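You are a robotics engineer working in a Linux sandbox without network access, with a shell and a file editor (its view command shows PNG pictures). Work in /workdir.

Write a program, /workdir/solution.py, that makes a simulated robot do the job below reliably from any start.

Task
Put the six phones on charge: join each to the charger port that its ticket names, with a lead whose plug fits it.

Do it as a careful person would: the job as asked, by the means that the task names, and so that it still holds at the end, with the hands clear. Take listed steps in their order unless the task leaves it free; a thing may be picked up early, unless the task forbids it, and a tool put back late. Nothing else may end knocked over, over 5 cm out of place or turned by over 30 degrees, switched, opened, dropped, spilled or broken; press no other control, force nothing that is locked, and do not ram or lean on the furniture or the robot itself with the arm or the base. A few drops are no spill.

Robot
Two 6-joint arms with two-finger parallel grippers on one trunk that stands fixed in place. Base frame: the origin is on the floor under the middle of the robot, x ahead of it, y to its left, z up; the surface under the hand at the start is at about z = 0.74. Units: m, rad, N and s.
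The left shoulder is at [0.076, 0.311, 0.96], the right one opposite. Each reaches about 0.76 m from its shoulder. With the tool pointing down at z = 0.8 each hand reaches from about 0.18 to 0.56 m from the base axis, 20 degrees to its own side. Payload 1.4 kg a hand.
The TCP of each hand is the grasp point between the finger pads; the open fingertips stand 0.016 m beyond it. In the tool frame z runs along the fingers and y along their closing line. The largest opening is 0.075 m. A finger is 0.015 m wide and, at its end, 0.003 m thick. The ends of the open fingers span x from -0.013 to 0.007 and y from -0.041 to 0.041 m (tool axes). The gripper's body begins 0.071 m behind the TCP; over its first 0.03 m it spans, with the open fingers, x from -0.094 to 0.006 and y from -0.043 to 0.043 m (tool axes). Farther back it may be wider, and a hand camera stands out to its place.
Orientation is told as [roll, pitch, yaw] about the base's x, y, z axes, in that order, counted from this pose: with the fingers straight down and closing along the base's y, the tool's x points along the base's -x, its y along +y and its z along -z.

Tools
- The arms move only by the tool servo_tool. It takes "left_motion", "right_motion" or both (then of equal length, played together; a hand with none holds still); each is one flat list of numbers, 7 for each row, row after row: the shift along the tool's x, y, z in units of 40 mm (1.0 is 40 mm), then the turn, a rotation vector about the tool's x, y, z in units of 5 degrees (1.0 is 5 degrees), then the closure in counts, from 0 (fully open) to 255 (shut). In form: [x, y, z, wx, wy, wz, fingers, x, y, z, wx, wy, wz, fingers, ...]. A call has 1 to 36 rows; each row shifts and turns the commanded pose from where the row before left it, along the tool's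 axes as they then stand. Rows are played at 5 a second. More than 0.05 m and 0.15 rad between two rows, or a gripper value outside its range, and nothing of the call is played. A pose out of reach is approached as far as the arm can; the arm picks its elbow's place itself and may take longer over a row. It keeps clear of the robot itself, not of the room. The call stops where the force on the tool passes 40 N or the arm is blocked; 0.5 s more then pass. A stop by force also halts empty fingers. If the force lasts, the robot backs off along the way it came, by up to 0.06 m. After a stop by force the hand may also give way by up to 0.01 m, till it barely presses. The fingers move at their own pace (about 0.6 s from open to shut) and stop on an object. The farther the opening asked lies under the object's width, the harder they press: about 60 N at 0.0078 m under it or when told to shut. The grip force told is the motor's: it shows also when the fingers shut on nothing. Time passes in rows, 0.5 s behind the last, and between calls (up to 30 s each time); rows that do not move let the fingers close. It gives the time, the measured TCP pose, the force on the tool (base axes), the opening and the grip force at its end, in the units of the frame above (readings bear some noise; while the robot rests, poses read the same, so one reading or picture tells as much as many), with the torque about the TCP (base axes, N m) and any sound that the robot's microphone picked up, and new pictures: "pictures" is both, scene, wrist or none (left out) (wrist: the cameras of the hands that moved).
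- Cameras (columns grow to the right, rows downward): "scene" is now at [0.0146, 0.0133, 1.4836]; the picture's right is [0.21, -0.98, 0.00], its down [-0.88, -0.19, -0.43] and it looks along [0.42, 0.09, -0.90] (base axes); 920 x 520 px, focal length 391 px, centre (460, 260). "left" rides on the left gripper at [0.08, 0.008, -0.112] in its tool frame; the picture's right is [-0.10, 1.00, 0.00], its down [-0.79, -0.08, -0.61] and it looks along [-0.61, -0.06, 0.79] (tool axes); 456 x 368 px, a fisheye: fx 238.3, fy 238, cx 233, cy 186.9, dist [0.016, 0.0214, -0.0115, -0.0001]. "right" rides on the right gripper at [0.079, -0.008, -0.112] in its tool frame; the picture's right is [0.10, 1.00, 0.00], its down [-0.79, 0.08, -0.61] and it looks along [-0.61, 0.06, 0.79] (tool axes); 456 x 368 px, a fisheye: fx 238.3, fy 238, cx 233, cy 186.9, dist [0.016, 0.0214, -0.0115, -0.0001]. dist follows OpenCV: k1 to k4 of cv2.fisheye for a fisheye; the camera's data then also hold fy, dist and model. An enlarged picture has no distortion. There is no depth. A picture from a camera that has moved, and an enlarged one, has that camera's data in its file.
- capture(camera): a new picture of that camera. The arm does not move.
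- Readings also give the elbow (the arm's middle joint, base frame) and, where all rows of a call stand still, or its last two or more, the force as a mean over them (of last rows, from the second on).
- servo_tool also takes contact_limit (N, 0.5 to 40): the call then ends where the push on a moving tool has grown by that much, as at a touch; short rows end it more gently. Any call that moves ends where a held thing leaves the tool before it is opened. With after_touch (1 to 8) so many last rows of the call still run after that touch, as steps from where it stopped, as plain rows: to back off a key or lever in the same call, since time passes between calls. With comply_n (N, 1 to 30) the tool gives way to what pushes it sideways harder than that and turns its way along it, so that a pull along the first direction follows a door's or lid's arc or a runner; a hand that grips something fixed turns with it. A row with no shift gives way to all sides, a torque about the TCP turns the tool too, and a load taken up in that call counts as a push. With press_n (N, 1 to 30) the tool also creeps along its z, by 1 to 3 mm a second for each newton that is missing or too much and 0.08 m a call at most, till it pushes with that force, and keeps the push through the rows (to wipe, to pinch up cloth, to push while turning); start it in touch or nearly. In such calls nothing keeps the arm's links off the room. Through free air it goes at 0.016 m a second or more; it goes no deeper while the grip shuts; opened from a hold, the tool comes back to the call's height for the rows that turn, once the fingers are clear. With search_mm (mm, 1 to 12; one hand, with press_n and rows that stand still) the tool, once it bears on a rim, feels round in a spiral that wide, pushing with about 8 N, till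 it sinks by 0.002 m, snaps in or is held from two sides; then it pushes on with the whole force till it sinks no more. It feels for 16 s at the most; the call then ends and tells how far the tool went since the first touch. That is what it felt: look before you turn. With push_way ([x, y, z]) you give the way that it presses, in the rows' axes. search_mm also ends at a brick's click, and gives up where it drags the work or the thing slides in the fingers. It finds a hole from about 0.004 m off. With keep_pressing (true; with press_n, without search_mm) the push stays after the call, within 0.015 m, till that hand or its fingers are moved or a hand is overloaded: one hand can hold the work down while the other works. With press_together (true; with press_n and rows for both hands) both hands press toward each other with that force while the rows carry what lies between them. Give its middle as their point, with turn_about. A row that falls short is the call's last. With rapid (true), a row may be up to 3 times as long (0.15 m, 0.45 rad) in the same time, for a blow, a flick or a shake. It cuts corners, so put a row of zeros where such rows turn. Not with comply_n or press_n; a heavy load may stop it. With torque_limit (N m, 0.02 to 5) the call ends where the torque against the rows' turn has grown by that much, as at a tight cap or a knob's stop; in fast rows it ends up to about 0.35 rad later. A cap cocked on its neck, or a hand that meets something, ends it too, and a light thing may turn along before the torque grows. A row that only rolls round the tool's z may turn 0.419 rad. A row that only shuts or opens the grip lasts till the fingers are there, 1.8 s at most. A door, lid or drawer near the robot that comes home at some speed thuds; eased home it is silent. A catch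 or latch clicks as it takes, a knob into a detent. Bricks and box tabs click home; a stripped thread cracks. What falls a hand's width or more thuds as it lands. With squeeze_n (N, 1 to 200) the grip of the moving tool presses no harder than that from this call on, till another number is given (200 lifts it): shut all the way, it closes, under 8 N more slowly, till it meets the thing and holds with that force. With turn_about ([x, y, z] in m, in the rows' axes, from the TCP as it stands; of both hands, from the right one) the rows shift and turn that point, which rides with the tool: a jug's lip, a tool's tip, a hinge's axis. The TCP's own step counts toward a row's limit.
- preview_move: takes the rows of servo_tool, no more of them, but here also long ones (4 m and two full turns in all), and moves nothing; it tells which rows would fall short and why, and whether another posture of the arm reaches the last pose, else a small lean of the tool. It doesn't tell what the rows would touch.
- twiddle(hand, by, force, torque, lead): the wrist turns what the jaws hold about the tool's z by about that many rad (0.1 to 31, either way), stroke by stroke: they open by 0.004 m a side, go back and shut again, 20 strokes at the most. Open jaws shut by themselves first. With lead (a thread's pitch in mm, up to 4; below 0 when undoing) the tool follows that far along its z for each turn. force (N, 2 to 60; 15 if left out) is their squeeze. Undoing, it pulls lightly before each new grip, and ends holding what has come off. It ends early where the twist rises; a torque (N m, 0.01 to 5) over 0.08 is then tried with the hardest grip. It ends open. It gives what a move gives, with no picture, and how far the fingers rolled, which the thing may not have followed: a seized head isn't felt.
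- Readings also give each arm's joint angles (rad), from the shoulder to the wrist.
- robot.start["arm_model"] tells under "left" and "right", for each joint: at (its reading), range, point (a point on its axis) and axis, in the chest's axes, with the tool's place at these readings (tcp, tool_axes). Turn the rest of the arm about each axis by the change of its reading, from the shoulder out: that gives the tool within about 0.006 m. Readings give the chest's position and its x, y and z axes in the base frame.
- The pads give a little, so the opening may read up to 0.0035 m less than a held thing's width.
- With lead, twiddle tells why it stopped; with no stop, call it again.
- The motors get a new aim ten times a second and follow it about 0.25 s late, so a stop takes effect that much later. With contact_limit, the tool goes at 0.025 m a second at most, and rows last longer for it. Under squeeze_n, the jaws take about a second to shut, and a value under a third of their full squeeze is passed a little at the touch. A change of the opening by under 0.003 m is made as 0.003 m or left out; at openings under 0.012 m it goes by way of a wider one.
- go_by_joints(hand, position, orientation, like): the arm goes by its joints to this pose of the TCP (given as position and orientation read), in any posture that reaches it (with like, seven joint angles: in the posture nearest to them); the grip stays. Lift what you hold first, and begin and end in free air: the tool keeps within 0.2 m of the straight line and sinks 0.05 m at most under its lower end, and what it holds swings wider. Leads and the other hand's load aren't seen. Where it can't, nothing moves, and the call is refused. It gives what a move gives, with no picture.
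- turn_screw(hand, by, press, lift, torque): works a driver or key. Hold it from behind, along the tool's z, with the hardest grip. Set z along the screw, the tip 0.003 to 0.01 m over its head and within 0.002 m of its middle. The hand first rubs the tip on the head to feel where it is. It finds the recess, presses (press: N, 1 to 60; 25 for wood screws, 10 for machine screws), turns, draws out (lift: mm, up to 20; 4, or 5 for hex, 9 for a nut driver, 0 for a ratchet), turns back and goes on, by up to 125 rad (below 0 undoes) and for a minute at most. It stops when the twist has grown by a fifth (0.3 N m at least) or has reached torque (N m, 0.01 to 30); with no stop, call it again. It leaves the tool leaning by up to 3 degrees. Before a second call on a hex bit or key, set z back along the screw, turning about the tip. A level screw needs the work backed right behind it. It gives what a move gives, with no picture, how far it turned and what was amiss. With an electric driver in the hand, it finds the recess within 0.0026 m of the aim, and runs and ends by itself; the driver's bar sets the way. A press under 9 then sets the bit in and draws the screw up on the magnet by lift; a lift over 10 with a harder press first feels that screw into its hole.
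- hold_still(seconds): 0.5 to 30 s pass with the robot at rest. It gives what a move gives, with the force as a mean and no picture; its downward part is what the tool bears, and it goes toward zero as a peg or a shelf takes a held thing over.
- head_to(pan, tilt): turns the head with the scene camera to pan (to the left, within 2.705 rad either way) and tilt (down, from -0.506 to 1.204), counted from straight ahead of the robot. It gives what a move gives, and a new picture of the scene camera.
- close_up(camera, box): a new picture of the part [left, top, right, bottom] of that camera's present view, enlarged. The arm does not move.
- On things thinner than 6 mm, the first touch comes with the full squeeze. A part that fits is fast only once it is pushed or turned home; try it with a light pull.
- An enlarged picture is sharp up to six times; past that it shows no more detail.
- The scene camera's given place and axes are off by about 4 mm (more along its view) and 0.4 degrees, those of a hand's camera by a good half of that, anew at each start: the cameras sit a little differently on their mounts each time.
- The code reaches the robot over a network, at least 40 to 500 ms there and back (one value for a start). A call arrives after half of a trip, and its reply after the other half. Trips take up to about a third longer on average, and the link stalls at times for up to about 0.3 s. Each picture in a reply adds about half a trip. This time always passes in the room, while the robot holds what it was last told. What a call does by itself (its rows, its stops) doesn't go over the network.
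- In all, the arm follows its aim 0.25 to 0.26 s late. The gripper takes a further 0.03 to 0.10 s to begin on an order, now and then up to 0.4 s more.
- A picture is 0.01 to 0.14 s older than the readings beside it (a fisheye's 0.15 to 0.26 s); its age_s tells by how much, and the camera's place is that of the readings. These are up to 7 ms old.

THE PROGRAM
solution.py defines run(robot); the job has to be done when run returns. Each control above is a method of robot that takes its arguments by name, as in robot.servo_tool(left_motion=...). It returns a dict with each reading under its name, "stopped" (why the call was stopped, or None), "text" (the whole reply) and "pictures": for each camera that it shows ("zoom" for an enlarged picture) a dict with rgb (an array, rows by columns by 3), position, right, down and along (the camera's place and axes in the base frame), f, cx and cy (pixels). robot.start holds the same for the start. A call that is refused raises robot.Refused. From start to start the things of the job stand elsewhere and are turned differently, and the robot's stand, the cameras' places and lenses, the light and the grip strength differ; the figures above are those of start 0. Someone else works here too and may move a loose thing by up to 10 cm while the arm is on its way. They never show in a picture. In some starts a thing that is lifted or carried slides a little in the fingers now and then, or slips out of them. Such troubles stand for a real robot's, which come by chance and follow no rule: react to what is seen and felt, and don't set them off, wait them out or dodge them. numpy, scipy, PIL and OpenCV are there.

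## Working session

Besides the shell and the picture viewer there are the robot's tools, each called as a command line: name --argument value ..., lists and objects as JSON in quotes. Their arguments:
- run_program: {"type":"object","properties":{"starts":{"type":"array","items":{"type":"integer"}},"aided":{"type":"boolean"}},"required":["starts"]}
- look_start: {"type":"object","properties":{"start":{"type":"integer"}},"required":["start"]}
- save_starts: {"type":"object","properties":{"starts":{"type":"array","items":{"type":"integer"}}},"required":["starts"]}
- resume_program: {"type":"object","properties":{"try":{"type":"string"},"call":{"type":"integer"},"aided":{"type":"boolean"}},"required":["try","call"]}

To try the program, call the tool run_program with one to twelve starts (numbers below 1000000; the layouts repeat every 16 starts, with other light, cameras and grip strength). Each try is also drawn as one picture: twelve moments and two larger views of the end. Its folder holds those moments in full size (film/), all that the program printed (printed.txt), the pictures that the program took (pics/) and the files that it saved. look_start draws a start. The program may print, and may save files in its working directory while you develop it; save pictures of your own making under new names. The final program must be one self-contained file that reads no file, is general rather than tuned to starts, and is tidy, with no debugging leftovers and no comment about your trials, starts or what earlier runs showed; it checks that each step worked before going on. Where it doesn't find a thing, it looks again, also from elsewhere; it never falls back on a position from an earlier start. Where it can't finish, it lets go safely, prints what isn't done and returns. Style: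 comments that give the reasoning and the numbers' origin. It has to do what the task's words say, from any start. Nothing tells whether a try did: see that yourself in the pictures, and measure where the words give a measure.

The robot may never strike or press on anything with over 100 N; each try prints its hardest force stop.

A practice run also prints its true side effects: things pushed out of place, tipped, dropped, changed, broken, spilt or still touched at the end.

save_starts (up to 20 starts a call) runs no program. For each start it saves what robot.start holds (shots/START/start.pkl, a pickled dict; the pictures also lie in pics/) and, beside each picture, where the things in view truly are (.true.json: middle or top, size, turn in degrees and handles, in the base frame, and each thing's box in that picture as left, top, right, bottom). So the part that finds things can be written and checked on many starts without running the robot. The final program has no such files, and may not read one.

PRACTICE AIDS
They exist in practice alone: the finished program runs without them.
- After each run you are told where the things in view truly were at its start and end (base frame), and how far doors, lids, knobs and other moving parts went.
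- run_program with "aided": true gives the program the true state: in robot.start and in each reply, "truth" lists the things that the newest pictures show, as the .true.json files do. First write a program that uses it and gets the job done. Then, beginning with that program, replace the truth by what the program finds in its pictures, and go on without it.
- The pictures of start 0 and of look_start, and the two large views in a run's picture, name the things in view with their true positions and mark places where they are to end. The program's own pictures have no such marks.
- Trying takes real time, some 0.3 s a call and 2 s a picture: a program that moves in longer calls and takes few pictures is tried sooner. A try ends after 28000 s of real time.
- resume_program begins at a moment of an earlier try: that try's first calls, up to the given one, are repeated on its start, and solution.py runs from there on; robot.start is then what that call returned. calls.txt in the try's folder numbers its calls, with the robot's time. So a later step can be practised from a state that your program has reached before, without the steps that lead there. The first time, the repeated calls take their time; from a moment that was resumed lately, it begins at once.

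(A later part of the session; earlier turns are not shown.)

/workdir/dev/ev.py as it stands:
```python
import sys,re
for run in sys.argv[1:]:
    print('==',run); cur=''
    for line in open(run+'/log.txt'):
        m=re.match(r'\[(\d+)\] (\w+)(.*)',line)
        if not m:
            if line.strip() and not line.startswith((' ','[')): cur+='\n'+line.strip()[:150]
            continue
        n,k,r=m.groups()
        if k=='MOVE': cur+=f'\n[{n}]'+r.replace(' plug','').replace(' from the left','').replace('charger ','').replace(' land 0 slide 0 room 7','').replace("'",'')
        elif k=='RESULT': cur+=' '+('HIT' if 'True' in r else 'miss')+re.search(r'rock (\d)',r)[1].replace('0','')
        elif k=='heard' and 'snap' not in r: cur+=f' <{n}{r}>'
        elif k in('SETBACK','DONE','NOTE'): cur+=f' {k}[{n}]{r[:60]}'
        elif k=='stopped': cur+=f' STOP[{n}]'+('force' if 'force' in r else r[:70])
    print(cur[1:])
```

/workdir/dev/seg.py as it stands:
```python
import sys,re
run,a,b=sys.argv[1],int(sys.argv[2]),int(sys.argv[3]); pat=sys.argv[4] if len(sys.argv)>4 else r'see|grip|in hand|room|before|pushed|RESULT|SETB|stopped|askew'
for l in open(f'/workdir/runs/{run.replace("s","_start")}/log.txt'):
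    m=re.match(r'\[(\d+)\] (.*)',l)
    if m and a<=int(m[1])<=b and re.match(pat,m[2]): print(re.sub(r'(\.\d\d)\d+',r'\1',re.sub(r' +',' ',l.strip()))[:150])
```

```bash
cd /workdir; cat src/f_table.py src/d_plugs.py
```

```text
# ---------------------------------------------------------------- what lies on the mat

GRIP_AT = 0.65   # where the fingertips take a plug's body, as a share of its length from the front
TILT = 30 * DEG  # forward, so that the hand reaches the ports and its fingers clear the charger's top


def grasp_pose(footing):
    """The tool pose with the fingertips on either side of a place, in line with its heading."""
    return footing @ hand_pose((0, 0, 0), 0, TILT) @ rigid(-FINGERTIP)


class Plug:
    def __init__(self, colour, kind, pose, quality=0.0):
        self.colour, self.kind, self.shape, self.pose = colour, kind, SHAPES[kind], pose
        self.quality = quality  # of the sighting: 1.5 for a plug in plain view, under 1 for a mere stretch of cord
        self.hold = np.eye(4)   # how the grasp is to differ from the usual one

    @property
    def middle(self):
        return carry(self.pose, self.shape.middle)

    def __str__(self):
        return f"{self.colour} {self.kind} plug"

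    def about_face(self):
        """The same body taken for a plug that points the other way."""
        return Plug(self.colour, self.kind, self.pose @ rigid(-self.shape.length * X) @ turned(Z, np.pi), self.quality)

    @property
    def pitch(self):
        """How far its nose points down."""
        return -np.arcsin(self.pose[2, 0])

    def footing(self):
        """The place where the fingertips are to close on it, with its heading: on the mat, unless
        the plug is higher up than the error of a sighting can account for."""
        spot = carry(self.pose, -GRIP_AT * self.shape.length * X) - Z * self.shape.height / 2
        return rigid(spot * (1, 1, spot[2] > 3)) @ turned(Z, heading(self.pose))

    def grasp(self, ahead=0):
        """The tool pose that takes it, or one that lies so much farther ahead. It follows a marked pitch."""
        dip = np.clip(self.pitch - np.clip(self.pitch, -6 * DEG, 6 * DEG), -8 * DEG, 25 * DEG)
        return grasp_pose(self.footing() @ rigid(ahead * X) @ self.hold @ turned(Y, dip))


class Table:
    """The mat as the head camera sees it now: a plan of 1 mm cells with a mask for each lead."""

    PLAN = lattice(np.arange(-404.0, -4), np.arange(-560.0, 560), 5)

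    def __init__(self, views, station):
        self.views, self.station = views, station
        self.eye = views[0].pose[:3, 3]
        image = flatten(views, self.PLAN)
        usual = np.median(image[200:, 200:-200][image[200:, 200:-200].any(2)], axis=0)
        # The table's wooden edge has the colour of a lead: keep to the hull of the mat's largest patch.
        ratio = image / usual
        plain = (np.abs(ratio @ OPPONENTS) < 0.13 * ratio.mean(2)) & (np.abs(ratio.mean(2) - 1) < 0.35)
        plain = cv2.morphologyEx(plain.astype(np.uint8), cv2.MORPH_OPEN, np.ones((5, 5)))
        labels, _ = ndimage.label(cv2.morphologyEx(plain, cv2.MORPH_CLOSE, np.ones((9, 9))))
        patch = (labels == np.bincount(labels.ravel())[1:].argmax() + 1).astype(np.uint8)
        ground = cv2.fillConvexPoly(patch, cv2.convexHull(cv2.findNonZero(patch)), 1) * image.any(2)
        # The light is uneven, so the mat's colour is taken locally, as the median over 6 cm.
        coarse = np.where((ground * plain)[..., None], image, usual)[2::4, 2::4].astype(np.uint8)
        self.mat = cv2.resize(cv2.blur(cv2.medianBlur(coarse, 15).astype(np.float32), (5, 5)), ground.shape[::-1])
        # Along the station's foot runs a band of shade, which is not to be taken for the black lead.
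        band = (image / self.mat)[-40:].mean(2)
        self.mat[-40:] *= np.clip(ndimage.median_filter(band, (1, 81)), 0.55, 1)[..., None]
        self.masks = {colour: (likeness(image / self.mat, colour) * ground).astype(np.float32) for colour in COLOURS}
        for port in station.phones:  # the cradles are as dark as a lead
            self.masks["black"][(self.PLAN[..., 0] > -13) & (np.abs(self.PLAN[..., 1] - port.place[1]) < 55)] = 0
        self.covered = np.max(list(self.masks.values()), axis=0)
        for port in station.filled():
            self.masks[port.colour] *= 1 - self.hidden_by(carry(rigid(port.place), SHAPES[port.kind].hull))
        self.cords = {colour: self.points(colour) for colour in COLOURS}

    def at_height(self, points, heights):
        """Points moved along the head camera's lines of sight."""
        return self.eye + (points - self.eye) * ((heights - self.eye[2]) / (points[..., 2] - self.eye[2]))[..., None]

    def cells(self, points):
        """Column and row at which the plan shows points."""
        return (self.at_height(points, self.PLAN[0, 0, 2]) - self.PLAN[0, 0])[..., 1::-1]

    def hidden_by(self, solid):
        mask = np.zeros(self.PLAN.shape[:2], np.uint8)
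        return cv2.fillConvexPoly(mask, cv2.convexHull(self.cells(solid).round().astype(np.int32)), 1)

    def tidied(self, colour):
        """A lead's mask without specks."""
        mask = self.masks[colour] > 0.5
        if colour == "black":  # the shadows at the foot of the station and of the other leads are as dark
            others = np.max([self.masks[other] for other in COLOURS if other != colour], axis=0) > 0.5
            mask &= ~ndimage.binary_dilation(others, np.ones((9, 9))) & (self.PLAN[..., 0] < -24)
        labels, _ = ndimage.label(ndimage.binary_opening(mask, np.ones((2, 2))))
        return (labels > 0) & (np.bincount(labels.ravel())[labels] > 30)

    def points(self, colour):
        """Points 2 mm apart all over a lead. From a port its cord hangs out some 15 cm before it meets the mat."""
        points = self.PLAN[::2, ::2][self.tidied(colour)[::2, ::2]]
        ports = [port.place for port in self.station.filled() if port.colour == colour]
        if not ports:
            return points
        distance = np.linalg.norm((points[:, None] - ports)[..., :2], axis=2).min(1)
        return self.at_height(points, np.interp(distance, (45, 160), (PORT_HEIGHT, 5)))

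    def fit(self, colour, kind, guess, doubt, reaches):
        middle = carry(guess, SHAPES[kind].middle)
        view = max(self.views, key=lambda v: np.minimum(v.project(middle), v.size - v.project(middle)).min())
        mat = sample(self.mat, self.cells(middle)[None, None])[0, 0]
        pose, _, share = fit_plug(view, mat, colour, kind, guess, doubt, reaches)
        return Plug(colour, kind, pose, share)

    def sightings(self, colour, kind):
        """Where such a plug may lie, the best first. A lead runs on behind its plug, but not before it."""
        shape, found = SHAPES[kind], []
        for score, row, column, yaw in plug_candidates(self.masks[colour], kind)[:10]:
            lying = rigid(self.at_height(self.PLAN[row, column], shape.height / 2)) @ turned(Z, yaw)
            fits = [self.fit(colour, kind, lying @ rigid(X * shift - shape.middle),
                             spread((3, 1.5, 0.3), (3, 2, 6)), (3, 2, 1, 1)) for shift in (-4, 0, 4)]
            plug = max(fits, key=lambda plug: plug.quality)
            plug.quality += 0.5 * score - 0.3 * ramp(self.trail(plug), 5, 0) - 0.4 * ramp(self.trail(plug.about_face()), 4, 10)
            found.append(plug)
        return sorted(found, key=lambda plug: -plug.quality)

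    def trail(self, plug):
        """At how many of twelve places behind a plug its cord shows."""
        cells = [self.cells(place[:3, 3] + 2 * Z) for place in self.cord_behind(plug, 15)[3:]]
        return sum(sample(self.masks[plug.colour], cell[None, None])[0, 0] for cell in cells)

    def at_port(self, port, colour):
        """The plug that sits or hangs in a port."""
        doubt = spread((2.5, 0.3, 0.2), (1, 1, 4))
        fits = [self.fit(colour, port.kind, rigid(port.place - X * out), doubt, (3, 2, 1, 1)) for out in (0, 4, 8)]
        return max(fits, key=lambda plug: plug.quality)

    def gapes(self, port):
        """Whether a port is plainly empty. The limits lie midway between what empty and filled ports score."""
        return find_opening(self.views, port.place[1], port.kind, 1.5)[0] > (0.86 if port.kind == "wide" else 0.42)

    def cord_behind(self, plug, count=50):
        """Places 4 mm apart along the cord behind a plug, each heading for the plug. The cord is
        followed through stretches where other leads cover it, or where it runs in the shade of the station's foot."""
        support = np.maximum(self.masks[plug.colour], 0.4 * np.maximum(self.covered, self.PLAN[..., 0] > -14))
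        place, places = plug.footing() @ rigid(X * (GRIP_AT - 1) * plug.shape.length), []
        ahead = np.outer(-np.arange(2, 15), X) + 2 * Z
        for _ in range(count):
            ways = [place @ turned(Z, angle) for angle in np.array([0, -6, 6, -12, 12, -20, 20, -28, 28]) * DEG]
            lines = np.array([carry(way, ahead) for way in ways])
            scores = (sample(support, self.cells(lines)) * (lines[..., 0] < -2)).mean(1)
            if scores.max() < 0.3 or place[0, 3] < -390:
                break
            place = ways[np.argmax(scores - 0.01 * np.arange(len(ways)))] @ rigid(-4 * X)
            places.append(place)
        return places

    def lying_on(self, plug):
        """For each other lead, at how many places 2 mm apart it covers a plug's cord."""
        line = [carry(place, [(0, 0, 2), (2, 0, 2)]) for place in self.cord_behind(plug)] + [[plug.middle] * 2]
        return Counter({colour: np.sum(sample(mask, self.cells(np.array(line))) > 0.7)
                        for colour, mask in self.masks.items() if colour != plug.colour})

    def clutter(self, plug, cord):
        """Points of all leads, as if lying on the mat, but for those of a plug and the cord behind it."""
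        own = self.cords[plug.colour]
        seen = carry(inverse(plug.pose), self.at_height(own, np.full(len(own), 5))) - plug.shape.middle
        beyond = np.max(np.abs(seen[:, :2]) - (plug.shape.length / 2 + 8, plug.shape.width / 2 + 5), axis=1)
        apart = beyond > 0
        for place in cord:
            apart &= np.linalg.norm((own - place[:3, 3])[:, :2], axis=1) > 6.5
        others = [points for colour, points in self.cords.items() if colour != plug.colour]
        flanks = [own[apart & (beyond < 8) & (side * seen[:, 1] > 4)] for side in (1, -1)]
        if min(map(len, flanks)) > 3:  # its own cord crosses the plug, on which it doesn't show
            others.append(np.linspace(*(flank.mean(0) for flank in flanks), 25))
        return np.vstack([own[apart]] + others) * (1, 1, 0) + 3 * Z

    def clear_spots(self, colour, y):
        """Places on the mat for a plug, those first that are free of other leads and near to y."""
        taken = np.max([mask for other, mask in self.masks.items() if other != colour], axis=0) > 0.5
        room = cv2.distanceTransform((~taken).astype(np.uint8), cv2.DIST_L2, 5)
        spots = lattice(np.arange(-200, -99, 12), np.arange(-360, 361, 12), 0).reshape(-1, 3)
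        way = np.linalg.norm(spots - (-120, y, 0), axis=1)
        worth = np.minimum(sample(room, self.cells(spots)[None])[0], 30) - 0.1 * way
        return spots[np.argsort(-worth)]


# ---------------------------------------------------------------- plugs and leads

class Shape:
    """A kind of plug. Its frame has the origin in the middle of the body's front face, which
    rests on the port when the plug is home, x along the metal tip and y across the flats."""

    def __init__(self, length, width, height, tip, tip_width, tip_height):
        self.length, self.width, self.height, self.tip = length, width, height, tip
        self.middle = np.array([-length / 2, 0, 0])
        self.body = np.vstack([self.ring(x, width - 2 * bevel, height - 2 * bevel, 0.3 * height - bevel)
                               for x, bevel in ((0, 0.75), (-0.75, 0), (0.75 - length, 0), (-length, 0.75))])
        self.metal = np.vstack([self.ring(x, tip_width, tip_height * taper, 0.2) for x, taper in
                                ((0, 1), (tip - 2, 1), (tip, 0.4))])
        self.hull = corners((-length - 4, 1), (-width / 2 - 2, width / 2 + 2), (-height / 2 - 2, height / 2 + 2))
        # The edges between the rear face and the top and sides, as in panel_edges, and those faces' normals.
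        faces = [(Z, height, Y, width), (Y, width, Z, height), (-Y, width, Z, height)]
        self.creases = np.array([[*(X * (0.75 - length) + up * depth / 2 + along * part * (span / 2 - 0.3 * height)),
                                  *-X, *along, 1, *up]
                                 for up, depth, along, span in faces for part in np.linspace(-1, 1, 16)])
        self.sleeve = np.vstack([self.ring(-length, 6, 6, 3), self.ring(-length - 14, 4, 4, 2)])

    @staticmethod
    def ring(x, width, height, radius):
        """A cross-section with rounded corners."""
        angles = (np.arange(24) + 0.5) * np.pi / 12
        way = np.c_[np.cos(angles), np.sin(angles)]
        return np.c_[np.full(24, x), np.sign(way) * (width / 2 - radius, height / 2 - radius) + way * radius]


SHAPES = {  # measured from pictures
    "wide": Shape(28.0, 16.0, 9.0, 9.0, 12.0, 4.8),
    "small": Shape(24.0, 12.1, 7.7, 6.0, 8.0, 2.6),
    "pin": Shape(24.0, 8.4, 8.5, 14.0, 3.0, 3.0),
}

# The leads' colours as multiples of the mat's, which takes out the light and the camera's cast.
COLOURS = {
    "black": (0.48, 0.46, 0.45), "white": (1.80, 1.78, 1.72), "teal": (0.50, 1.14, 1.10),
    "pink": (1.72, 1.02, 1.22), "brown": (0.97, 0.71, 0.53), "yellow": (1.70, 1.42, 0.45),
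}
OPPONENTS = np.array([1, -0.5 + 0.866j, -0.5 - 0.866j])  # rgb to a plane with grey at 0 and hue as angle


def ramp(value, low, high):
    return np.clip((value - low) / (high - low), 0, 1)


def own_tint(colour):
    return np.dot(COLOURS[colour], OPPONENTS) / (np.mean(COLOURS[colour]) + 0.1)


def likeness(rgb, colour):
    """How much pixels, given as multiples of the mat's colour, look like a lead (0 to 1)."""
    light = rgb.mean(-1)
    tint = rgb @ OPPONENTS / (light + 0.1)
    if colour == "black":
        return ramp(light, 0.72, 0.58) * ramp(np.abs(tint), 0.35, 0.22)
    if colour == "white":
        return ramp(light, 1.15, 1.35) * ramp(np.abs(tint), 0.3, 0.2)
    tint = tint / own_tint(colour)
    return ramp(np.abs(tint), 0.3, 0.6) * ramp(np.abs(np.angle(tint)), 17 * DEG, 10 * DEG)


def contrast(rgb, colour):
    """A sum of the channels that is high on a lead; being linear, it keeps blurred edges in place."""
    if colour in ("black", "white"):
        return rgb.mean(-1) * (1 if colour == "white" else -1)
    own = np.array(COLOURS[colour]) @ OPPONENTS
    return (rgb @ OPPONENTS / own).real


def silhouette(view, pose, points):
    """Samples half a millimetre apart on the outline of a convex solid: the points, in the
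    solid's frame, and their outward normals in the picture."""
    seen = carry(pose, points)
    pixels = view.pixels(seen)
    hull = cv2.convexHull(pixels.astype(np.float32), returnPoints=False).ravel()
    hull = np.r_[hull, hull[0]]
    sides = np.diff(pixels[hull], axis=0)
    way = np.r_[0, np.cumsum(np.linalg.norm(sides, axis=1))]
    at = np.arange(0, way[-1], 0.5 * view.f / seen[0, 2])
    normals = sides[np.searchsorted(way, at, "right") - 1][:, ::-1] * (1, -1)
    samples = np.column_stack([np.interp(at, way, points[hull, k]) for k in range(3)])
    return samples, normals / np.linalg.norm(normals, axis=1, keepdims=True)


def fit_plug(view, mat, colour, kind, guess, doubt, reaches, hidden=(), shaded=False):
    """Fit a plug's body to its outline; poses are in the station frame. Returns the pose, its
    covariance and the share of the outline that agrees. Where the hand shades the plug's top, the
    crease between that and the light rear face is fitted too; it tells pitch from distance."""
    rgb, mask, shape = view.rgb / mat, view.cover(hidden), SHAPES[kind]

    def outline(pose):
        points, normals = silhouette(view, pose, shape.body)
        pixels = view.pixels(carry(pose, points))
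        sleeve = cv2.convexHull(view.pixels(carry(pose, shape.sleeve)).astype(np.float32))
        keep = view.inside(pixels, 3) & (sample(mask, pixels[None])[0] == 0)
        keep &= [cv2.pointPolygonTest(sleeve, pixel, False) < 0 for pixel in pixels]
        crease = shape.creases[shaded & (shape.creases[:, 10:] @ guess[2, :3] > 0.6)]
        return (np.vstack([points[keep], crease[:, :3]]),
                np.vstack([normals[keep], edge_normals(view, pose, crease)[1]]),
                np.r_[np.ones(keep.sum(), bool), np.zeros(len(crease), bool)])

    def find(pixels, normals, outside, reach):
        line = profiles(rgb, pixels, normals, reach + 4)
        slope = -ndimage.gaussian_filter1d(contrast(line, colour), 1.0, order=1)
        inner, outer = np.roll(line, 3, 1), np.roll(line, -3, 1)
        light, grey = inner.mean(-1), np.abs(inner @ OPPONENTS) < 0.3 * inner.mean(-1)
        if colour == "white":  # shade dims it to the mat's grey, and gloss lifts black nearly as far
            fits = grey & (light > 0.6)
        elif colour == "black":
            rim = np.minimum(light, np.roll(light, -2, 1))  # a glossy top may be lighter than the shade beside it
            fits = grey & (light < 0.9) & (rim < 0.88 * outer.mean(-1))
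        else:
            fits = (likeness(inner, colour) > 0.4) & (contrast(outer, colour) < 0.6 * contrast(inner, colour))
        rise = ndimage.gaussian_filter1d(np.log(line.mean(-1) + 0.2), 1.0, order=1)
        rise *= (likeness(inner, colour) > 0.4) | grey & (colour in ("black", "white"))
        return np.where(outside, steepest(slope, fits & (slope > 0.015), reach), steepest(rise, rise > 0.012, reach))

    change, left, points, agree = fit_pose(view, inverse(view.pose) @ guess, doubt, outline, find, reaches, 0.5)
    return guess @ motion(change), left, agree.mean() if len(agree) else 0.0


def strange_area(view, mat, colour, face, hidden):
    """How many square mm of a plug's face, given by its corners, show a patch of another lead's colour."""
    rgb = cv2.GaussianBlur(view.rgb, (0, 0), 2) / mat
    shown, light = view.cover([face]) > view.cover(hidden), rgb.mean(2)
    tint = rgb @ OPPONENTS / (light + 0.1)
    if not shown.any():
        return 0.0
    if colour in ("black", "white"):
        strange = (np.abs(tint) > 0.25) | (light > 1 if colour == "black" else light < 0.3)
    else:
        tint = tint / own_tint(colour)
        strange = ((tint.real < 0.5 * np.median(tint.real[shown])) | (tint.real > 1.35)
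                   | (np.abs(tint.imag) > 0.2 + 0.3 * tint.real))
    scale = view.f / np.linalg.norm(face.mean(0) - view.pose[:3, 3])
    disc = cv2.getStructuringElement(cv2.MORPH_ELLIPSE, (int(1.5 * scale) | 1,) * 2)  # takes out glints and fringes
    return cv2.morphologyEx((strange & shown).astype(np.uint8), cv2.MORPH_OPEN, disc).sum() / scale ** 2


def template(kind, yaw):
    """What a plug that lies on the mat looks like in a plan of 1 mm cells, about its body's middle:
    the lead's colour on the body and the sleeve, and none in a band around the body."""
    shape = SHAPES[kind]
    x, y, _ = np.moveaxis(carry(turned(Z, -yaw), lattice(np.arange(-36, 37), np.arange(-36, 37), 0)), -1, 0)
    beyond = np.maximum(np.abs(x) - shape.length / 2 - 1, np.abs(y) - shape.width / 2)
    body = beyond < -0.5
    sleeve = (x < -shape.length / 2 - 3) & (x > -shape.length / 2 - 19) & (np.abs(y) < 1.6)
    band = (beyond > 2) & (beyond < 5) & ((x > 0) | (np.abs(y) > 4.5))
    return (0.8 * body / body.sum() + 0.2 * sleeve / sleeve.sum() - 1.2 * band / band.sum()).astype(np.float32)


def plug_candidates(mask, kind):
    """Places in a plan where the body of such a plug may lie: (score, row, column, yaw), best first."""
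    thick = cv2.distanceTransform((cv2.blur(mask, (3, 3)) > 0.5).astype(np.uint8), cv2.DIST_L2, 5) > 2.9
    padded, found = np.pad(mask, 50), []
    yaws = np.arange(-180, 180, 7.5) * DEG
    templates = [template(kind, yaw) for yaw in yaws]
    for rows, columns in ndimage.find_objects(ndimage.label(ndimage.binary_dilation(thick, iterations=3))[0]):
        window = padded[rows.start + 10:rows.stop + 90, columns.start + 10:columns.stop + 90]
        score = np.array([cv2.matchTemplate(window, pattern, cv2.TM_CCORR) for pattern in templates])
        top = score.max(0)
        for row, column in zip(*np.nonzero((top == ndimage.maximum_filter(top, 13)) & (top > 0.35))):
            found.append((top[row, column], rows.start + row - 4, columns.start + column - 4,
                          yaws[score[:, row, column].argmax()]))
    inside = [find for find in {find[0]: find for find in found}.values() if 0 <= find[1] < mask.shape[0] and 0 <= find[2] < mask.shape[1]]
    return sorted(inside, reverse=True)
```

```bash
cd /workdir; cat src/a_geom.py src/b_station.py src/c_scene.py
```

```text
"""Put six phones on charge.

The head camera finds the charger and the phones, reads the tickets, and after every step shows where
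the leads lie. A hand takes a plug off the mat, sees with its own camera how the plug sits and where
the port is, rubs the tip over the port till it catches, and pushes till the catch is heard to snap.
A step that fails leaves the hand empty and parked, and the next look at the table decides what follows.

Lengths are in mm and angles in rad, unless said otherwise. Poses are 4 x 4 matrices. The station frame
has its origin on the mat under the middle of the charger's face, x into the charger, y to the left, z up.
"""
from collections import Counter
from contextlib import contextmanager, suppress
from copy import copy
from functools import cache
from itertools import product

import cv2
import numpy as np
from scipy import ndimage
from scipy.linalg import block_diag
from scipy.optimize import linear_sum_assignment
from scipy.spatial.transform import Rotation

DEG = np.pi / 180
X, Y, Z = np.eye(3)


class Setback(Exception):
    """A step did not work out; the hand has to let go and the table be looked at anew."""


# ---------------------------------------------------------------- geometry

def rigid(shift=(0, 0, 0), turn=np.eye(3)):
    pose = np.eye(4)
    pose[:3, :3], pose[:3, 3] = turn, shift
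    return pose


def turned(axis, angle):
    return rigid(turn=Rotation.from_rotvec(np.multiply(axis, angle)).as_matrix())


def motion(six):
    """The pose that a shift and a rotation vector stand for."""
    return rigid(six[:3], Rotation.from_rotvec(six[3:]).as_matrix())


def as_six(pose):
    return np.r_[pose[:3, 3], Rotation.from_matrix(pose[:3, :3]).as_rotvec()]


def inverse(pose):
    return rigid(-pose[:3, :3].T @ pose[:3, 3], pose[:3, :3].T)


def carry(pose, points):
    return np.asarray(points, float) @ pose[:3, :3].T + pose[:3, 3]


def between(start, end, part):
    """The pose so far along the straight way from start to end."""
    return start @ motion(as_six(inverse(start) @ end) * part)


def heading(pose):
    return np.arctan2(pose[1, 0], pose[0, 0])


def spread(mm, degrees):
    """Covariance of a pose from the standard deviations of its shifts and turns."""
    return np.diag(np.r_[np.ones(3) * mm, np.ones(3) * degrees * DEG] ** 2)


def corners(xs, ys, zs):
    return np.array([(x, y, z) for x in xs for y in ys for z in zs], float)


# ---------------------------------------------------------------- pictures

class View:
    """A pinhole picture. `told` is the camera's pose as the robot gives it, `pose` the best
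    guess of it in the station frame; its axes are the picture's right, down and along."""

    def __init__(self, picture, correction=np.eye(4)):
        self.rgb = picture["rgb"].astype(np.float32)
        self.f = picture["f"]
        self.centre = np.array([picture["cx"], picture["cy"]]) - 0.5
        self.size = np.array(self.rgb.shape[1::-1])
        self.told = camera_pose(picture)
        self.pose = correction @ self.told

    def pixels(self, seen):
        """Pixels of points given in the camera's frame."""
        return self.centre + self.f * seen[..., :2] / np.maximum(seen[..., 2:], 1.0)

    def project(self, points):
        return self.pixels(carry(inverse(self.pose), points))

    def inside(self, pixels, margin=0):
        return np.all((pixels >= margin) & (pixels <= self.size - 1 - margin), axis=-1)

    def cover(self, solids):
        """Mask of what convex solids hide; each is given by its corners in the station frame."""
        mask = np.zeros(self.rgb.shape[:2], np.uint8)
        for solid in solids:
            cv2.fillConvexPoly(mask, cv2.convexHull(self.project(solid).round().astype(np.int32)), 1)
        return mask


def camera_pose(picture):
    axes = np.column_stack([picture["right"], picture["down"], picture["along"]])
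    return rigid(1000 * np.asarray(picture["position"]), Rotation.from_matrix(axes).as_matrix())


def sample(image, pixels):
    pixels = pixels.astype(np.float32)
    return cv2.remap(image, pixels[..., 0], pixels[..., 1], cv2.INTER_LINEAR, borderMode=cv2.BORDER_REPLICATE)


def lattice(xs, ys, zs):
    """Points of a plane, one of the three being a single number; rows and columns as given."""
    return np.stack(np.meshgrid(xs, ys, zs, indexing="ij"), -1).squeeze()


def flatten(views, points):
    """Picture of a lattice of points, each from the view that has it farthest from its border."""
    image = np.zeros(points.shape[:2] + (3,), np.float32)
    best = np.zeros(points.shape[:2])
    for view in views:
        pixels = view.project(points)
        room = np.minimum(pixels, view.size - 1 - pixels).min(-1)
        image[room > best] = sample(view.rgb, pixels)[room > best]
        best = np.maximum(best, room)
    return image


def profiles(image, pixels, normals, reach):
    """The image along each normal, in steps of a pixel, averaged a little along the edge."""
    line = pixels[:, None] + normals[:, None] * np.arange(-reach, reach + 1)[:, None]
    side = normals[:, None, ::-1] * (1, -1)
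    return np.mean([sample(image, line + side * k) for k in (-1.5, 0, 1.5)], axis=0)


def steepest(slope, fit_to_be_edge, reach):
    """Offset of the steepest allowed place within reach of each profile's middle; nan for none."""
    offsets = np.arange(slope.shape[1]) - slope.shape[1] // 2
    before, after = np.roll(slope, 1, 1), np.roll(slope, -1, 1)
    peak = (slope >= before) & (slope > after) & fit_to_be_edge & (np.abs(offsets) <= reach)
    worth = np.where(peak, slope / (1 + (offsets / reach) ** 2), 0)
    at = np.arange(len(slope)), worth.argmax(1)
    vertex = (before[at] - after[at]) / np.minimum(2 * (before[at] + after[at] - 2 * slope[at]), -1e-6)
    return np.where(worth[at] > 0, offsets[at[1]] + vertex, np.nan)


def fit_pose(view, guess, doubt, outline, find, reaches, noise, change=np.zeros(6)):
    """Fit a thing's edges to a picture, by robust least squares with the guess as a prior.

    guess: the thing's pose in the camera's frame; doubt: its covariance, in the thing's frame.
    outline(pose) gives points on edges (thing's frame), their normals in the picture and tags;
    find(pixels, normals, tags, reach) how far along its normal each edge is seen.
    reaches: how far to look in each round (mm); noise: the error of one such sighting (mm).
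    Returns the correction of the guess, its covariance, the points and which of them agree.
    """
    # A seventh unknown is how far blur and glare push all edges outwards.
    prior, change = np.linalg.inv(block_diag(doubt, 0.08 ** 2)), np.r_[change, 0]
    for reach in reaches:
        pose = guess @ motion(change[:6])
        points, normals, tags = outline(pose)
        if len(points) == 0:
            return change[:6], doubt, points, np.zeros(0, bool)
        seen = carry(pose, points)
        scale = view.f / seen[:, 2]
        offsets = find(view.pixels(seen), normals, tags, max(2, round(reach * np.median(scale))))
        found = np.isfinite(offsets)
        across = np.c_[normals, -np.sum(normals * seen[:, :2], 1) / seen[:, 2]] @ pose[:3, :3]
        slopes = np.c_[across, np.cross(points, across), np.ones(len(points))]
        wanted = np.nan_to_num(offsets) / scale + slopes[:, :6] @ change[:6]
        fine = max(0.15, 0.5 / np.median(scale))  # neither model nor picture is better than this
        for width in np.maximum(fine, reach * np.array([1, 0.5, 0.3, 0.2, 0.2])):
            weights = found / (1 + ((wanted - slopes @ change) / width) ** 2) / noise ** 2
            known = prior + slopes.T @ (slopes * weights[:, None])
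            change = np.linalg.solve(known, slopes.T @ (weights * wanted))
    agree = found & (np.abs(wanted - slopes @ change) < 2.5 * fine)
    return change[:6], np.linalg.inv(known)[:6, :6], points, agree


# ---------------------------------------------------------------- the station

# Sizes of the equipment, measured from pictures.
PORT_HEIGHT = 30.0                       # every port, on the charger and on the cradled phones
PORT_PITCH = 34.0
CHARGER_TOP, CHARGER_HALF = 50.0, 106.0
NUMBER_X, NUMBER_HALF = 21.85, (16.5, 14.0)  # black number plates on the charger's top
PHONE_TOP = 36.7
TICKET_HALF = (20.1, 19.1)
OPENING = {"wide": (6.7, 2.9), "small": (4.5, 1.45), "pin": (1.9, 1.9)}  # half width, half height


class Port:
    def __init__(self, name, kind, y):
        self.name, self.kind = name, kind
        self.place = np.array([0.0, y, PORT_HEIGHT])
        self.colour = None  # of the lead that is plugged in

    def edges(self):
        half_width, half_height = OPENING[self.kind]
        if self.kind != "pin":
            return panel_edges(self.place, Y * half_width, Z * half_height, 1)
        angles = np.arange(32) * np.pi / 16
        out = np.outer(np.cos(angles), Y) + np.outer(np.sin(angles), Z)
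        return np.hstack([self.place + out * half_width, out, np.cross(out, X), np.ones((32, 1))])


def panel_edges(middle, first, second, sign):
    """Samples of a rectangle's edges, kept off its corners: rows of point, outward direction,
    direction along the edge, and +1 where the outside is the brighter side, else -1."""
    rows = []
    for out, along in ((first, second), (-first, second), (second, first), (-second, first)):
        length = np.linalg.norm(along)
        for part in np.linspace(-0.65, 0.65, 7 if length > 4 else 4):
            rows.append(np.r_[middle + out + part * along, out / np.linalg.norm(out), along / length, sign])
    return np.array(rows)


class Station:
    """The charger and the phones in a row with it, as edges that a camera can be located by."""

    def __init__(self):
        self.charger = [Port(f"charger port {k + 1}", "wide", (2.5 - k) * PORT_PITCH) for k in range(6)]
        self.phones = []   # their ports
        self.tickets = []  # middles, in the order of the phones

    def filled(self):
        return [port for port in self.charger + self.phones if port.colour]

    def obstacles(self):
        """Points on what the fingers can run into: the top edge of the charger and the phones, the
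        cradles' posts, which stand out by 8 mm on either side of a phone's port, and the plugs that are in."""
        ys = np.arange(-450.0, 450, 2)
        aside = np.abs(ys[:, None] - [port.place[1] for port in self.phones]).min(1)
        tops = np.where(np.abs(ys) < CHARGER_HALF, CHARGER_TOP, PHONE_TOP)
        edge = np.c_[-8 * ((aside > 17) & (aside < 32)), ys, tops]
        return np.vstack([edge] + [self.plug_in(port) for port in self.filled()])

    @staticmethod
    def plug_in(port):
        """Points on the plug that sits, or will sit, in a port, with its stiff sleeve."""
        shape = SHAPES[port.kind]
        body = corners(np.arange(-shape.length, 0, 4), np.array([-0.5, 0, 0.5]) * shape.width, (-4, 4))
        return port.place + np.vstack([body, corners(-shape.length - np.array([4, 8]), (-2.5, 2.5), (-2.5, 2.5))])

    def edges(self):
        plates = [panel_edges(np.array([NUMBER_X, port.place[1], CHARGER_TOP]),
                              X * NUMBER_HALF[0], Y * NUMBER_HALF[1], 1) for port in self.charger]
        tickets = [panel_edges(middle, X * TICKET_HALF[0], Y * TICKET_HALF[1], -1) for middle in self.tickets]
        return np.vstack(plates + tickets + [port.edges() for port in self.charger + self.phones if not port.colour])

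    def locate(self, view, doubt, hidden=()):
        """Correct view.pose by the edges in sight. Returns the covariance left and the number
        of edge samples that agree, with the share that they make up of those in sight."""
        edges = self.edges()
        mask = view.cover(hidden)
        pixels = view.project(edges[:, :3])
        edges = edges[view.inside(pixels, 5) & (sample(mask, pixels[None])[0] == 0)]
        if len(edges) < 8:
            return doubt, 0, 0.0
        guess = inverse(view.pose)
        change, left, _, agree = fit_edges(view, guess, edges, doubt, (3.0, 2.0, 1.2, 0.7, 0.5),
                                           rough_change(view, edges, doubt))
        view.pose = inverse(guess @ motion(change))
        return left, agree.sum(), agree.mean()


def edge_normals(view, pose, edges):
    """Pixels of edge samples and their normals in the picture, pointing to the brighter side."""
    pixels, out, along = (view.pixels(carry(pose, edges[:, :3] + 0.1 * step))
                          for step in (0, edges[:, 3:6], edges[:, 6:9]))
    normals = (along - pixels)[:, ::-1] * (1, -1)
    normals *= (np.sign(np.sum(normals * (out - pixels), 1)) * edges[:, 9])[:, None]
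    return pixels, normals / (np.linalg.norm(normals, axis=1, keepdims=True) + 1e-12)


def fit_edges(view, guess, edges, doubt, reaches, change=np.zeros(6)):
    grey = view.rgb.mean(2)

    def outline(pose):
        return edges[:, :3], edge_normals(view, pose, edges)[1], None

    def find(pixels, normals, _, reach):
        line = profiles(grey, pixels, normals, reach + 4)
        slope = ndimage.gaussian_filter1d(line, 1.0, order=1)
        return steepest(slope, slope > 2.0 + 0.03 * line, reach)  # well above the cameras' grain

    return fit_pose(view, guess, doubt, outline, find, reaches, 0.4, change)


def rough_change(view, edges, doubt):
    """Where the edges fit the picture best, of all shifts, rolls and distances that the doubt allows.
    The search is done at one pixel to the millimetre."""
    guess, points = inverse(view.pose), edges[:, :3]
    middle, ahead = points.mean(0), view.pose[:3, 2]
    shrink = min(1.0, carry(guess, middle)[2] / view.f)
    slopes = np.stack([(view.pixels(carry(guess @ motion(step), points)) - view.project(points)) / 1e-4
                       for step in 1e-4 * np.eye(6)], -1)
    reach = int(np.clip(3 * shrink * np.sqrt(np.trace(slopes.mean(0) @ doubt @ slopes.mean(0).T)), 3, 45))
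    roll_steps = int(2.5 * np.sqrt(ahead @ doubt[3:, 3:] @ ahead) / DEG)
    towards = np.r_[ahead, np.cross(middle, ahead)]
    range_step = 0.025 * carry(guess, middle)[2]
    range_steps = int(2.5 * np.sqrt(towards @ doubt @ towards) / range_step)

    grey = np.log(cv2.resize(view.rgb.mean(2), None, fx=shrink, fy=shrink, interpolation=cv2.INTER_AREA) + 40)
    rise = np.stack([ndimage.gaussian_filter(grey, 1.0, order=order) for order in ((0, 1), (1, 0))], -1)
    rise = np.pad(np.clip(rise, -0.1, 0.1), ((2 * reach,) * 2, (2 * reach,) * 2, (0, 0)))
    windows = np.lib.stride_tricks.sliding_window_view(rise, (2 * reach + 1,) * 2, axis=(0, 1))
    best, wanted = -np.inf, None
    for roll in np.arange(-roll_steps, roll_steps + 1) * DEG:
        for farther in np.arange(-range_steps, range_steps + 1) * range_step:
            pose = guess @ rigid(middle + ahead * farther) @ turned(ahead, roll) @ rigid(-middle)
            pixels, normals = edge_normals(view, pose, edges)
            u, v = np.clip(((pixels + 0.5) * shrink).astype(int) + reach, 0, np.array(windows.shape[1::-1]) - 1).T
            score = np.tensordot(normals.astype(np.float32), windows[v, u], 2)
            if score.max() > best:
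                shift = np.array(np.unravel_index(score.argmax(), score.shape)[::-1]) - reach
                best, wanted = score.max(), pixels + shift / shrink
    slopes, weight = slopes.reshape(-1, 6), 10 * shrink ** 2 / len(points)
    return np.linalg.solve(np.linalg.inv(doubt) + weight * slopes.T @ slopes,
                           weight * slopes.T @ (wanted - view.project(points)).ravel())


# ---------------------------------------------------------------- the head camera

MAT_IN_BASE = 740.0  # the task gives the height of the surface


def best_match(image, template):
    """Score and middle (row, column) of the place where a template fits an image best."""
    score = cv2.matchTemplate(image, template.astype(np.float32), cv2.TM_CCOEFF_NORMED)
    at = np.unravel_index(score.argmax(), score.shape)
    return score[at], np.array(at) + (np.array(template.shape) - 1) / 2


def find_charger(view):
    """Pose of the station in the base frame, from the white top with its six black plates."""
    step = 2.0
    plan = lattice(np.arange(-10, 75, step), np.arange(-116, 117, step), CHARGER_TOP)
    template = (plan[..., 0] > -30) & (np.abs(plan[..., 1]) < CHARGER_HALF)
    on_plate = np.abs(plan[..., 1] % PORT_PITCH - PORT_PITCH / 2) < NUMBER_HALF[1]
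    template = template * (1 - 0.7 * (on_plate & (np.abs(plan[..., 0] - NUMBER_X) < NUMBER_HALF[0])))
    field = lattice(np.arange(-450, 450, step), np.arange(-550, 550, step), CHARGER_TOP)
    found = []
    for yaw in np.arange(-30, 31, 2) * DEG:
        frame = rigid((500, 0, MAT_IN_BASE)) @ turned(Z, yaw)
        score, at = best_match(flatten([view], carry(frame, field)).mean(2), template)
        found.append((score, frame @ rigid(field[0, 0] + np.r_[at * step, 0] - plan.mean((0, 1)))))
    score, pose = max(found, key=lambda pair: pair[0])
    return pose if score > 0.55 else None


def glyph(image):
    """The largest bright blot of a grey image, cut out and scaled to a common size."""
    labels, _ = ndimage.label(image > (np.percentile(image, 5) + np.percentile(image, 95)) / 2)
    largest = 1 + np.bincount(labels.ravel())[1:].argmax()
    rows, columns = ndimage.find_objects(labels)[largest - 1]
    middle, half = (columns.start + columns.stop - 1) / 2, (rows.stop - rows.start) * 0.35
    grid = lattice(np.linspace(rows.start, rows.stop - 1, 40), np.linspace(middle - half, middle + half, 28), 0)
    shape = cv2.GaussianBlur(sample((labels == largest).astype(np.float32), grid[..., 1::-1]), (0, 0), 1.0)
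    shape -= shape.mean()
    return shape.ravel() / np.linalg.norm(shape)


def find_opening(views, y, kind, slack):
    """How well (up to 1) and at which y the station's face shows an empty port: a dark opening in a light rim."""
    step = 0.2
    near = lattice(0, np.arange(-8, 8.1, step), np.arange(-4, 4.1, step))
    face = lattice(0, y + np.arange(-8 - slack, 8.1 + slack, step), PORT_HEIGHT + np.arange(-6, 6.1, step))
    if kind == "pin":
        gap = np.linalg.norm(near, axis=2) - OPENING[kind][0]
    else:
        gap = (np.abs(near[..., 1:]) - OPENING[kind]).max(2)
    light = (gap > 0) * np.where((gap < 0.7) | (kind == "wide"), 1, 0.4)  # the charger is white all round
    score, (row, _) = best_match(flatten(views, face).min(2), ndimage.gaussian_filter(light, 2))
    return score, face[0, 0, 1] + row * step


class Head:
    """The scene camera: surveys the station once and shows the mat whenever it is asked to."""

    def __init__(self, robot):
        self.robot = robot
        self.station = Station()
        self.overview = None
        self.correction = np.eye(4)  # from the base frame, as this camera has it, to the station frame
        self.jobs = []               # (a phone's port, the charger port that its ticket names)

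    def zoom(self, point, width):
        """An enlarged picture that is about so many mm wide at a point."""
        self.overview.pose = self.correction @ self.overview.told
        size = self.overview.size
        half = np.maximum(width / 2 * self.overview.f / carry(inverse(self.overview.pose), point)[2], size[0] / 12)
        half = half * size / size[0]
        middle = np.clip(self.overview.project(point), half, size - half)
        box = [int(v) for v in np.r_[middle - half, middle + half]]
        return View(self.robot.close_up(camera="scene", box=box)["pictures"]["zoom"], self.correction)

    def survey(self):
        """Find the charger, the phones and their ports, and read the tickets."""
        for pan, tilt in ((0.0, 0.95), (0.0, 0.85), (0.25, 0.95), (-0.25, 0.95), (0.0, 1.1)):
            self.overview = View(self.robot.head_to(pan=pan, tilt=tilt)["pictures"]["scene"])
            pose = find_charger(self.overview)
            if pose is None:
                continue
            self.station, self.correction = Station(), inverse(pose)
            self.register(self.zoom((20, 0, 40), 300), spread((6, 6, 6), (0.5, 0.5, 2)))
            views = [self.zoom((40, y, 40), 360) for y in (270, 0, -270)]
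            self.find_phones(views)
            if len(self.station.phones) == 6 and self.read_tickets(views):
                return True
        return False

    def register(self, view, doubt):
        _, count, _ = self.station.locate(view, doubt)
        if count > 100:
            self.correction = view.pose @ inverse(view.told)

    def find_phones(self, views):
        """Each yellow ticket marks a phone; its port is in the end face, in line with the ticket."""
        plan = lattice(np.arange(10, 130, 0.5), np.arange(-440, 440, 0.5), PHONE_TOP)
        image = flatten(views, plan)
        yellow = image[..., :2].min(2) - image[..., 2]
        labels, _ = ndimage.label(ndimage.binary_fill_holes(yellow > 0.5 * np.percentile(yellow, 97)))
        for rows, columns in reversed(sorted(ndimage.find_objects(labels), key=lambda box: box[1].start)):
            patch = plan[rows, columns].reshape(-1, 3)
            if np.abs(np.ptp(patch, axis=0)[:2] / 2 - TICKET_HALF).max() > 2.5:
                continue
            ticket = patch.mean(0)
            view = max(views, key=lambda v: -abs(v.project(ticket)[0] - v.size[0] / 2))
            _, y, kind = max((*find_opening([view], ticket[1], kind, 5), kind) for kind in ("small", "pin"))
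            edges = panel_edges(ticket, X * TICKET_HALF[0], Y * TICKET_HALF[1], -1)
            shift = fit_edges(view, inverse(view.pose), edges, spread((2, 2, 0.01), 0.001), (1.5, 0.7))[0]
            self.station.phones.append(Port(f"phone {len(self.station.phones) + 1} from the left", kind, y))
            self.station.tickets.append(ticket + shift[:3])

    def read_tickets(self, views):
        """The tickets are in the type of the charger's own numbers, which so serve as patterns."""
        numbers = [glyph(flatten(views, lattice(np.arange(15, -15, -0.3), np.arange(12, -12, -0.3), 0)
                                 + (NUMBER_X, port.place[1], CHARGER_TOP)).mean(2)) for port in self.station.charger]
        written = [glyph(-flatten(views, lattice(np.arange(10, -19.5, -0.3), np.arange(14, -14, -0.3), 0)
                                  + ticket).mean(2)) for ticket in self.station.tickets]
        likeness = np.array(written) @ np.array(numbers).T
        phones, ports = linear_sum_assignment(-likeness)
        self.jobs = [(self.station.phones[i], self.station.charger[j]) for i, j in zip(phones, ports)]
        return likeness[phones, ports].min() > 0.6
```

```bash
cd /workdir; python3 dev/ev.py runs/043_start75 runs/043_start79 runs/043_start83 runs/043_start92 | cut -c1-210
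```

```text
== runs/043_start75
[47] brown wide [-100. -151.] -25 port 3 [l, r] q1.48   HIT
[82] white small [-79. -61.] 11 phone 4 [l, r] q1.47   miss miss HIT
[160] white wide [-84. -21.] 9 port 1 [l, r] q1.49   HIT
[198] brown pin [-111. -190.] -52 phone 6 [l, r] q1.49   HIT
[233] pink wide [-28. 158.] -25 port 6 [l] q1.48   HIT
[267] pink small [-60. 110.] 1 phone 3 [l] q1.50   HIT
[309] teal wide [-112.  196.] 11 port 2 [l] q1.48   HIT
[346] black wide [-68. 345.] -37 port 4 [l] q1.31 land -15 slide 0 room 7   HIT
[384] black pin [-81. 262.] 63 phone 2 [l] q1.46   HIT
[418] teal small [-88. 159.] 48 phone 1 [l] q1.49 land -18 slide 0 room 1   HIT
[460] yellow wide [ -40. -232.] 15 port 5 [r] q1.50   HIT
[495] yellow small [ -22. -273.] 25 phone 5 [r] q1.48  HOLD2/0 HIT DONE[535] 12
== runs/043_start79
[47] white small [-109.  -52.] -1 phone 4 [l, r] q1.50   miss HIT
[109] pink small [-91.  41.] 19 phone 3 [l, r] q1.49   HIT
[148] pink wide [-89.  96.] -26 port 6 [l] q1.49   HIT
[184] white wide [-24.  -2.] -25 port 1 [l, r] q1.48  HOLD2/0 HIT
[223] brown wide [ -96. -184.] -2 port 3 [r] q1.49   HIT
[260] yellow wide [-144. -273.] 34 port 5 [r] q1.43   HIT
[295] brown pin [ -93. -222.] -30 phone 6 [r] q1.47   HIT
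[329] yellow small [-110. -301.] -38 phone 5 [r] q1.50 land -18 slide 4 room 7   HIT
[371] teal wide [-89. 208.] -14 port 2 [l] q1.49   HIT
[407] black wide [-47. 320.] -4 port 4 [l] q1.48 land 0 slide 14 room 7   HIT
[443] black pin [-56. 257.] 56 phone 2 [l] q1.47   HIT
[477] teal small [-71. 166.] 49 phone 1 [l] q1.21 land 21 slide 0 room -0   NOTE[477] tow left [-146.   77.] [-45.   6.] -3 STOP[484]: stopped in row 2 (left hand): the held thing left the tool; the comm NOTE[4
[493] teal small [-96. 157.] 32 phone 1 [l] q1.46 land -42 slide 59 room 4   SETBACK[510] a cord is caught on the teal small plug
[517] teal small [-87. 169.] 45 phone 1 [l] q1.08 land 21 slide 0 room -0   HIT DONE[558] 12
== runs/043_start83
[47] white wide [-48. -27.] -18 port 1 [l, r] q1.44 land 0 slide 9 room 7   HIT
[85] brown wide [-153. -108.] -29 port 3 [l, r] q1.49   HIT
[124] white small [-41. -77.] -29 phone 4 [l, r] q1.47   HIT
[163] yellow wide [-137. -231.] 33 port 5 [r] q1.49   HIT
[200] yellow small [ -97. -269.] -22 phone 5 [r] q1.50   HIT
[239] pink small [-99.  57.] 13 phone 3 [l, r] q1.09 land 0 slide 29 room -2   NOTE[239] tow right [-227.  -41.] [-26. -37.] -3 STOP[246]: stopped in row 2 (right hand): the held thing left the tool; the com NO
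[255] pink small [-99.  58.] 14 phone 3 [l, r] q1.19 land 0 slide 29 room -2   NOTE[255] tow right [-236.  -54.] [ -2. -45.] -5 STOP[262]: stopped in row 2 (right hand): the held thing left the tool; the com NO
[271] pink wide [-115.   69.] 24 port 6 [l, r] q1.30 land 3 slide 22 room -2   NOTE[271] tow left [-160.   47.] [-80.  -8.] 16 NOTE[278] tow grip 2.6 6.1
[287] brown pin [-158. -174.] -14 phone 6 [l, r] q1.50   HIT
[326] teal wide [-76. 179.] -23 port 2 [l] q1.50   HIT
[362] black pin [-44. 331.] 2 phone 2 [l] q1.48   HIT
[397] black wide [-47. 372.] 1 port 4 [l] q1.47   HIT
[435] teal small [-55. 134.] 41 phone 1 [l] q1.49   HIT
[474] pink small [-159.   14.] 86 phone 3 [l, r] q1.49 land 21 slide 0 room 5  HOLD0/-28 STOP[488]: stopped in row 4 (left hand): the held thing left the tool; the comm SETBACK[492] the arm was stopped
[499] pink small [-166.   14.] 88 phone 3 [l, r] q1.38 land 21 slide 0 room 5  HOLD0/-28 NOTE[499] tow right [-167.  -22.] [ 18. -41.] 7 NOTE[506] tow grip 2.9 5.3
[515] pink small [-153.  -26.] 83 phone 3 [l, r] q1.50  HOLD0/-28 HIT
[551] pink wide [-206.   23.] 75 port 6 [r] q1.50 land 9 slide 16 room 4   HIT DONE[593] 12
== runs/043_start92
[47] pink wide [-59.  96.] -3 port 6 [l] q1.50   NOTE[61] handed over
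[72] teal small [-76. 149.] -14 phone 1 [l] q1.50   HIT
[112] pink small [-59.  53.] 5 phone 3 [l, r] q1.50   HIT
[153] teal wide [-62. 193.] -47 port 2 [l] q1.48 land 0 slide 2 room 7   HIT
[189] white wide [ -40. -120.] 18 port 1 [r] q1.48   NOTE[203] handed over
[214] white small [ -25. -159.] 17 phone 4 [r] q1.48   HIT
[256] white wide [-113.   89.] 45 port 1 [l, r] q1.48 land 0 slide 13 room 7   HIT
[292] pink wide [-106.  -82.] -64 port 6 [l, r] q1.48   HIT
[327] black pin [-59. 269.] 34 phone 2 [l] q1.46   HIT
[361] black wide [-84. 308.] 13 port 4 [l] q1.21 land -39 slide 62 room 7   HIT
[407] brown pin [-134. -169.] -23 phone 6 [l, r] q1.49   HIT
[441] brown wide [-116. -142.] 8 port 3 [l, r] q1.25 land -42 slide 51 room 6   SETBACK[459] the arm was held back
[466] brown wide [-115. -138.] 24 port 3 [r] q1.20 land -24 slide 39 room 7   NOTE[466] tow right [-139. -149.] [-41. -18.] 20 NOTE[473] tow grip 2.9 7.1
[482] brown wide [-155. -153.] 31 port 3 [r] q1.49   HIT
[517] yellow wide [ -51. -215.] 26 port 5 [r] q1.48   HIT
[556] yellow small [ -18. -254.] 5 phone 5 [r] q1.49  HOLD2/0 HIT DONE[596] 12
```

```bash
cd /workdir; python3 dev/seg.py 043s79 477 495 '.' | cut -c1-220 | head -30; echo; python3 dev/seg.py 043s83 239 280 'MOVE|NOTE|stopped|SETBACK|down|grip' | cut -c1-260 | head -30; echo;  python3 dev/seg.py 043s83 474 495 'MOVE|NOTE|stopped|SETBACK|down|grip|in hand|strange' | cut -c1-260 | head -30
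```

```text
[477] at phone 4 from the left white small plug 1.00 x 0.2 a -0.3
[477] at phone 3 from the left pink small plug 0.99 x 0.8 a 0.2
[477] at charger port 6 pink wide plug 1.00 x 0.4 a -0.2
[477] at charger port 1 white wide plug 1.00 x 0.3 a 0.0
[477] at charger port 3 brown wide plug 1.00 x 0.2 a 1.2
[477] at charger port 5 yellow wide plug 1.00 x 0.3 a -0.2
[477] at phone 6 from the left brown pin plug 0.69 x 0.8 a -0.1
[477] at phone 5 from the left yellow small plug 0.99 x 0.4 a -1.1
[477] at charger port 2 teal wide plug 1.00 x 0.4 a 0.2
[477] at charger port 4 black wide plug 0.92 x 0.5 a -0.7
[477] at phone 2 from the left black pin plug 0.38 x 0.9 a -0.3
[477] plan 2.8
[477] MOVE teal small plug [-71. 166.] 49 phone 1 from the left ['l'] q1.21 land 21 slide 0 room -0
[477] NOTE tow left [-146. 77.] [-45. 6.] -3
[480] locate left at [-148. 72. 52.] n 111 share 0.85 d [ 1.31 0.18 -0.16] [-0.05 -0.21 0.09] sig [1.14 1.22 0.95]
[483] down [ 1.81 -1.21 1.28 0.46 0.11 -0.18] z -2.01
[484] stopped: stopped in row 2 (left hand): the held thing left the tool; the commanded pose is now the measured one
[484] NOTE tow grip 2.5 2.7
[493] at phone 4 from the left white small plug 1.00 x 0.1 a -0.2
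[493] at phone 3 from the left pink small plug 0.99 x 0.8 a 0.2
[493] at charger port 6 pink wide plug 1.00 x 0.4 a -0.2
[493] at charger port 1 white wide plug 1.00 x 0.3 a 0.0
[493] at charger port 3 brown wide plug 1.00 x 0.2 a 1.2
[493] at charger port 5 yellow wide plug 1.00 x 0.3 a -0.2
[493] at phone 6 from the left brown pin plug 0.69 x 0.8 a 0.0
[493] at phone 5 from the left yellow small plug 0.99 x 0.3 a -1.1
[493] at charger port 2 teal wide plug 1.00 x 0.4 a 0.2
[493] at charger port 4 black wide plug 0.93 x 0.4 a -0.6
[493] at phone 2 from the left black pin plug 0.37 x 1.0 a -0.4
[493] plan 3.4

[239] MOVE pink small plug [-99. 57.] 13 phone 3 from the left ['l', 'r'] q1.09 land 0 slide 29 room -2
[239] NOTE tow right [-227. -41.] [-26. -37.] -3
[245] down [ 1.73 -0.05 -0.01 -0. 0.52 0.09] z -0.88
[246] stopped: stopped in row 2 (right hand): the held thing left the tool; the commanded pose is now the measured one
[246] NOTE tow grip 3.2 3.5
[247] stopped: stopped in row 1 (right hand): the held thing left the tool; the commanded pose is now the measured one
[248] SETBACK the arm was stopped
[255] MOVE pink small plug [-99. 58.] 14 phone 3 from the left ['l', 'r'] q1.19 land 0 slide 29 room -2
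[255] NOTE tow right [-236. -54.] [ -2. -45.] -5
[261] down [ 3.68 0.87 -0.6 -0.18 0.8 0.33] z -1.35
[262] stopped: stopped in row 2 (right hand): the held thing left the tool; the commanded pose is now the measured one
[262] NOTE tow grip 2.9 7.0
[271] MOVE pink wide plug [-115. 69.] 24 charger port 6 ['l', 'r'] q1.30 land 3 slide 22 room -2
[271] NOTE tow left [-160. 47.] [-80. -8.] 16
[277] down [ 0.68 -0.18 1.41 0.2 0.1 0.04] z -1.56
[278] NOTE tow grip 2.6 6.1

[474] MOVE pink small plug [-159. 14.] 86 phone 3 from the left ['l', 'r'] q1.49 land 21 slide 0 room 5 HOLD0/-28
[485] down [-0.97 1.82 -0.02 -0.45 -0.03 0.13] z 0.35
[486] grip 10.4
[487] in hand share 0.63 [ -3.03 -0.41 0.41 -20.13 -5.48 -1.78] first 0.42
[487] strange [0. 6.]
[488] stopped: stopped in row 4 (left hand): the held thing left the tool; the commanded pose is now the measured one
[492] SETBACK the arm was stopped
```

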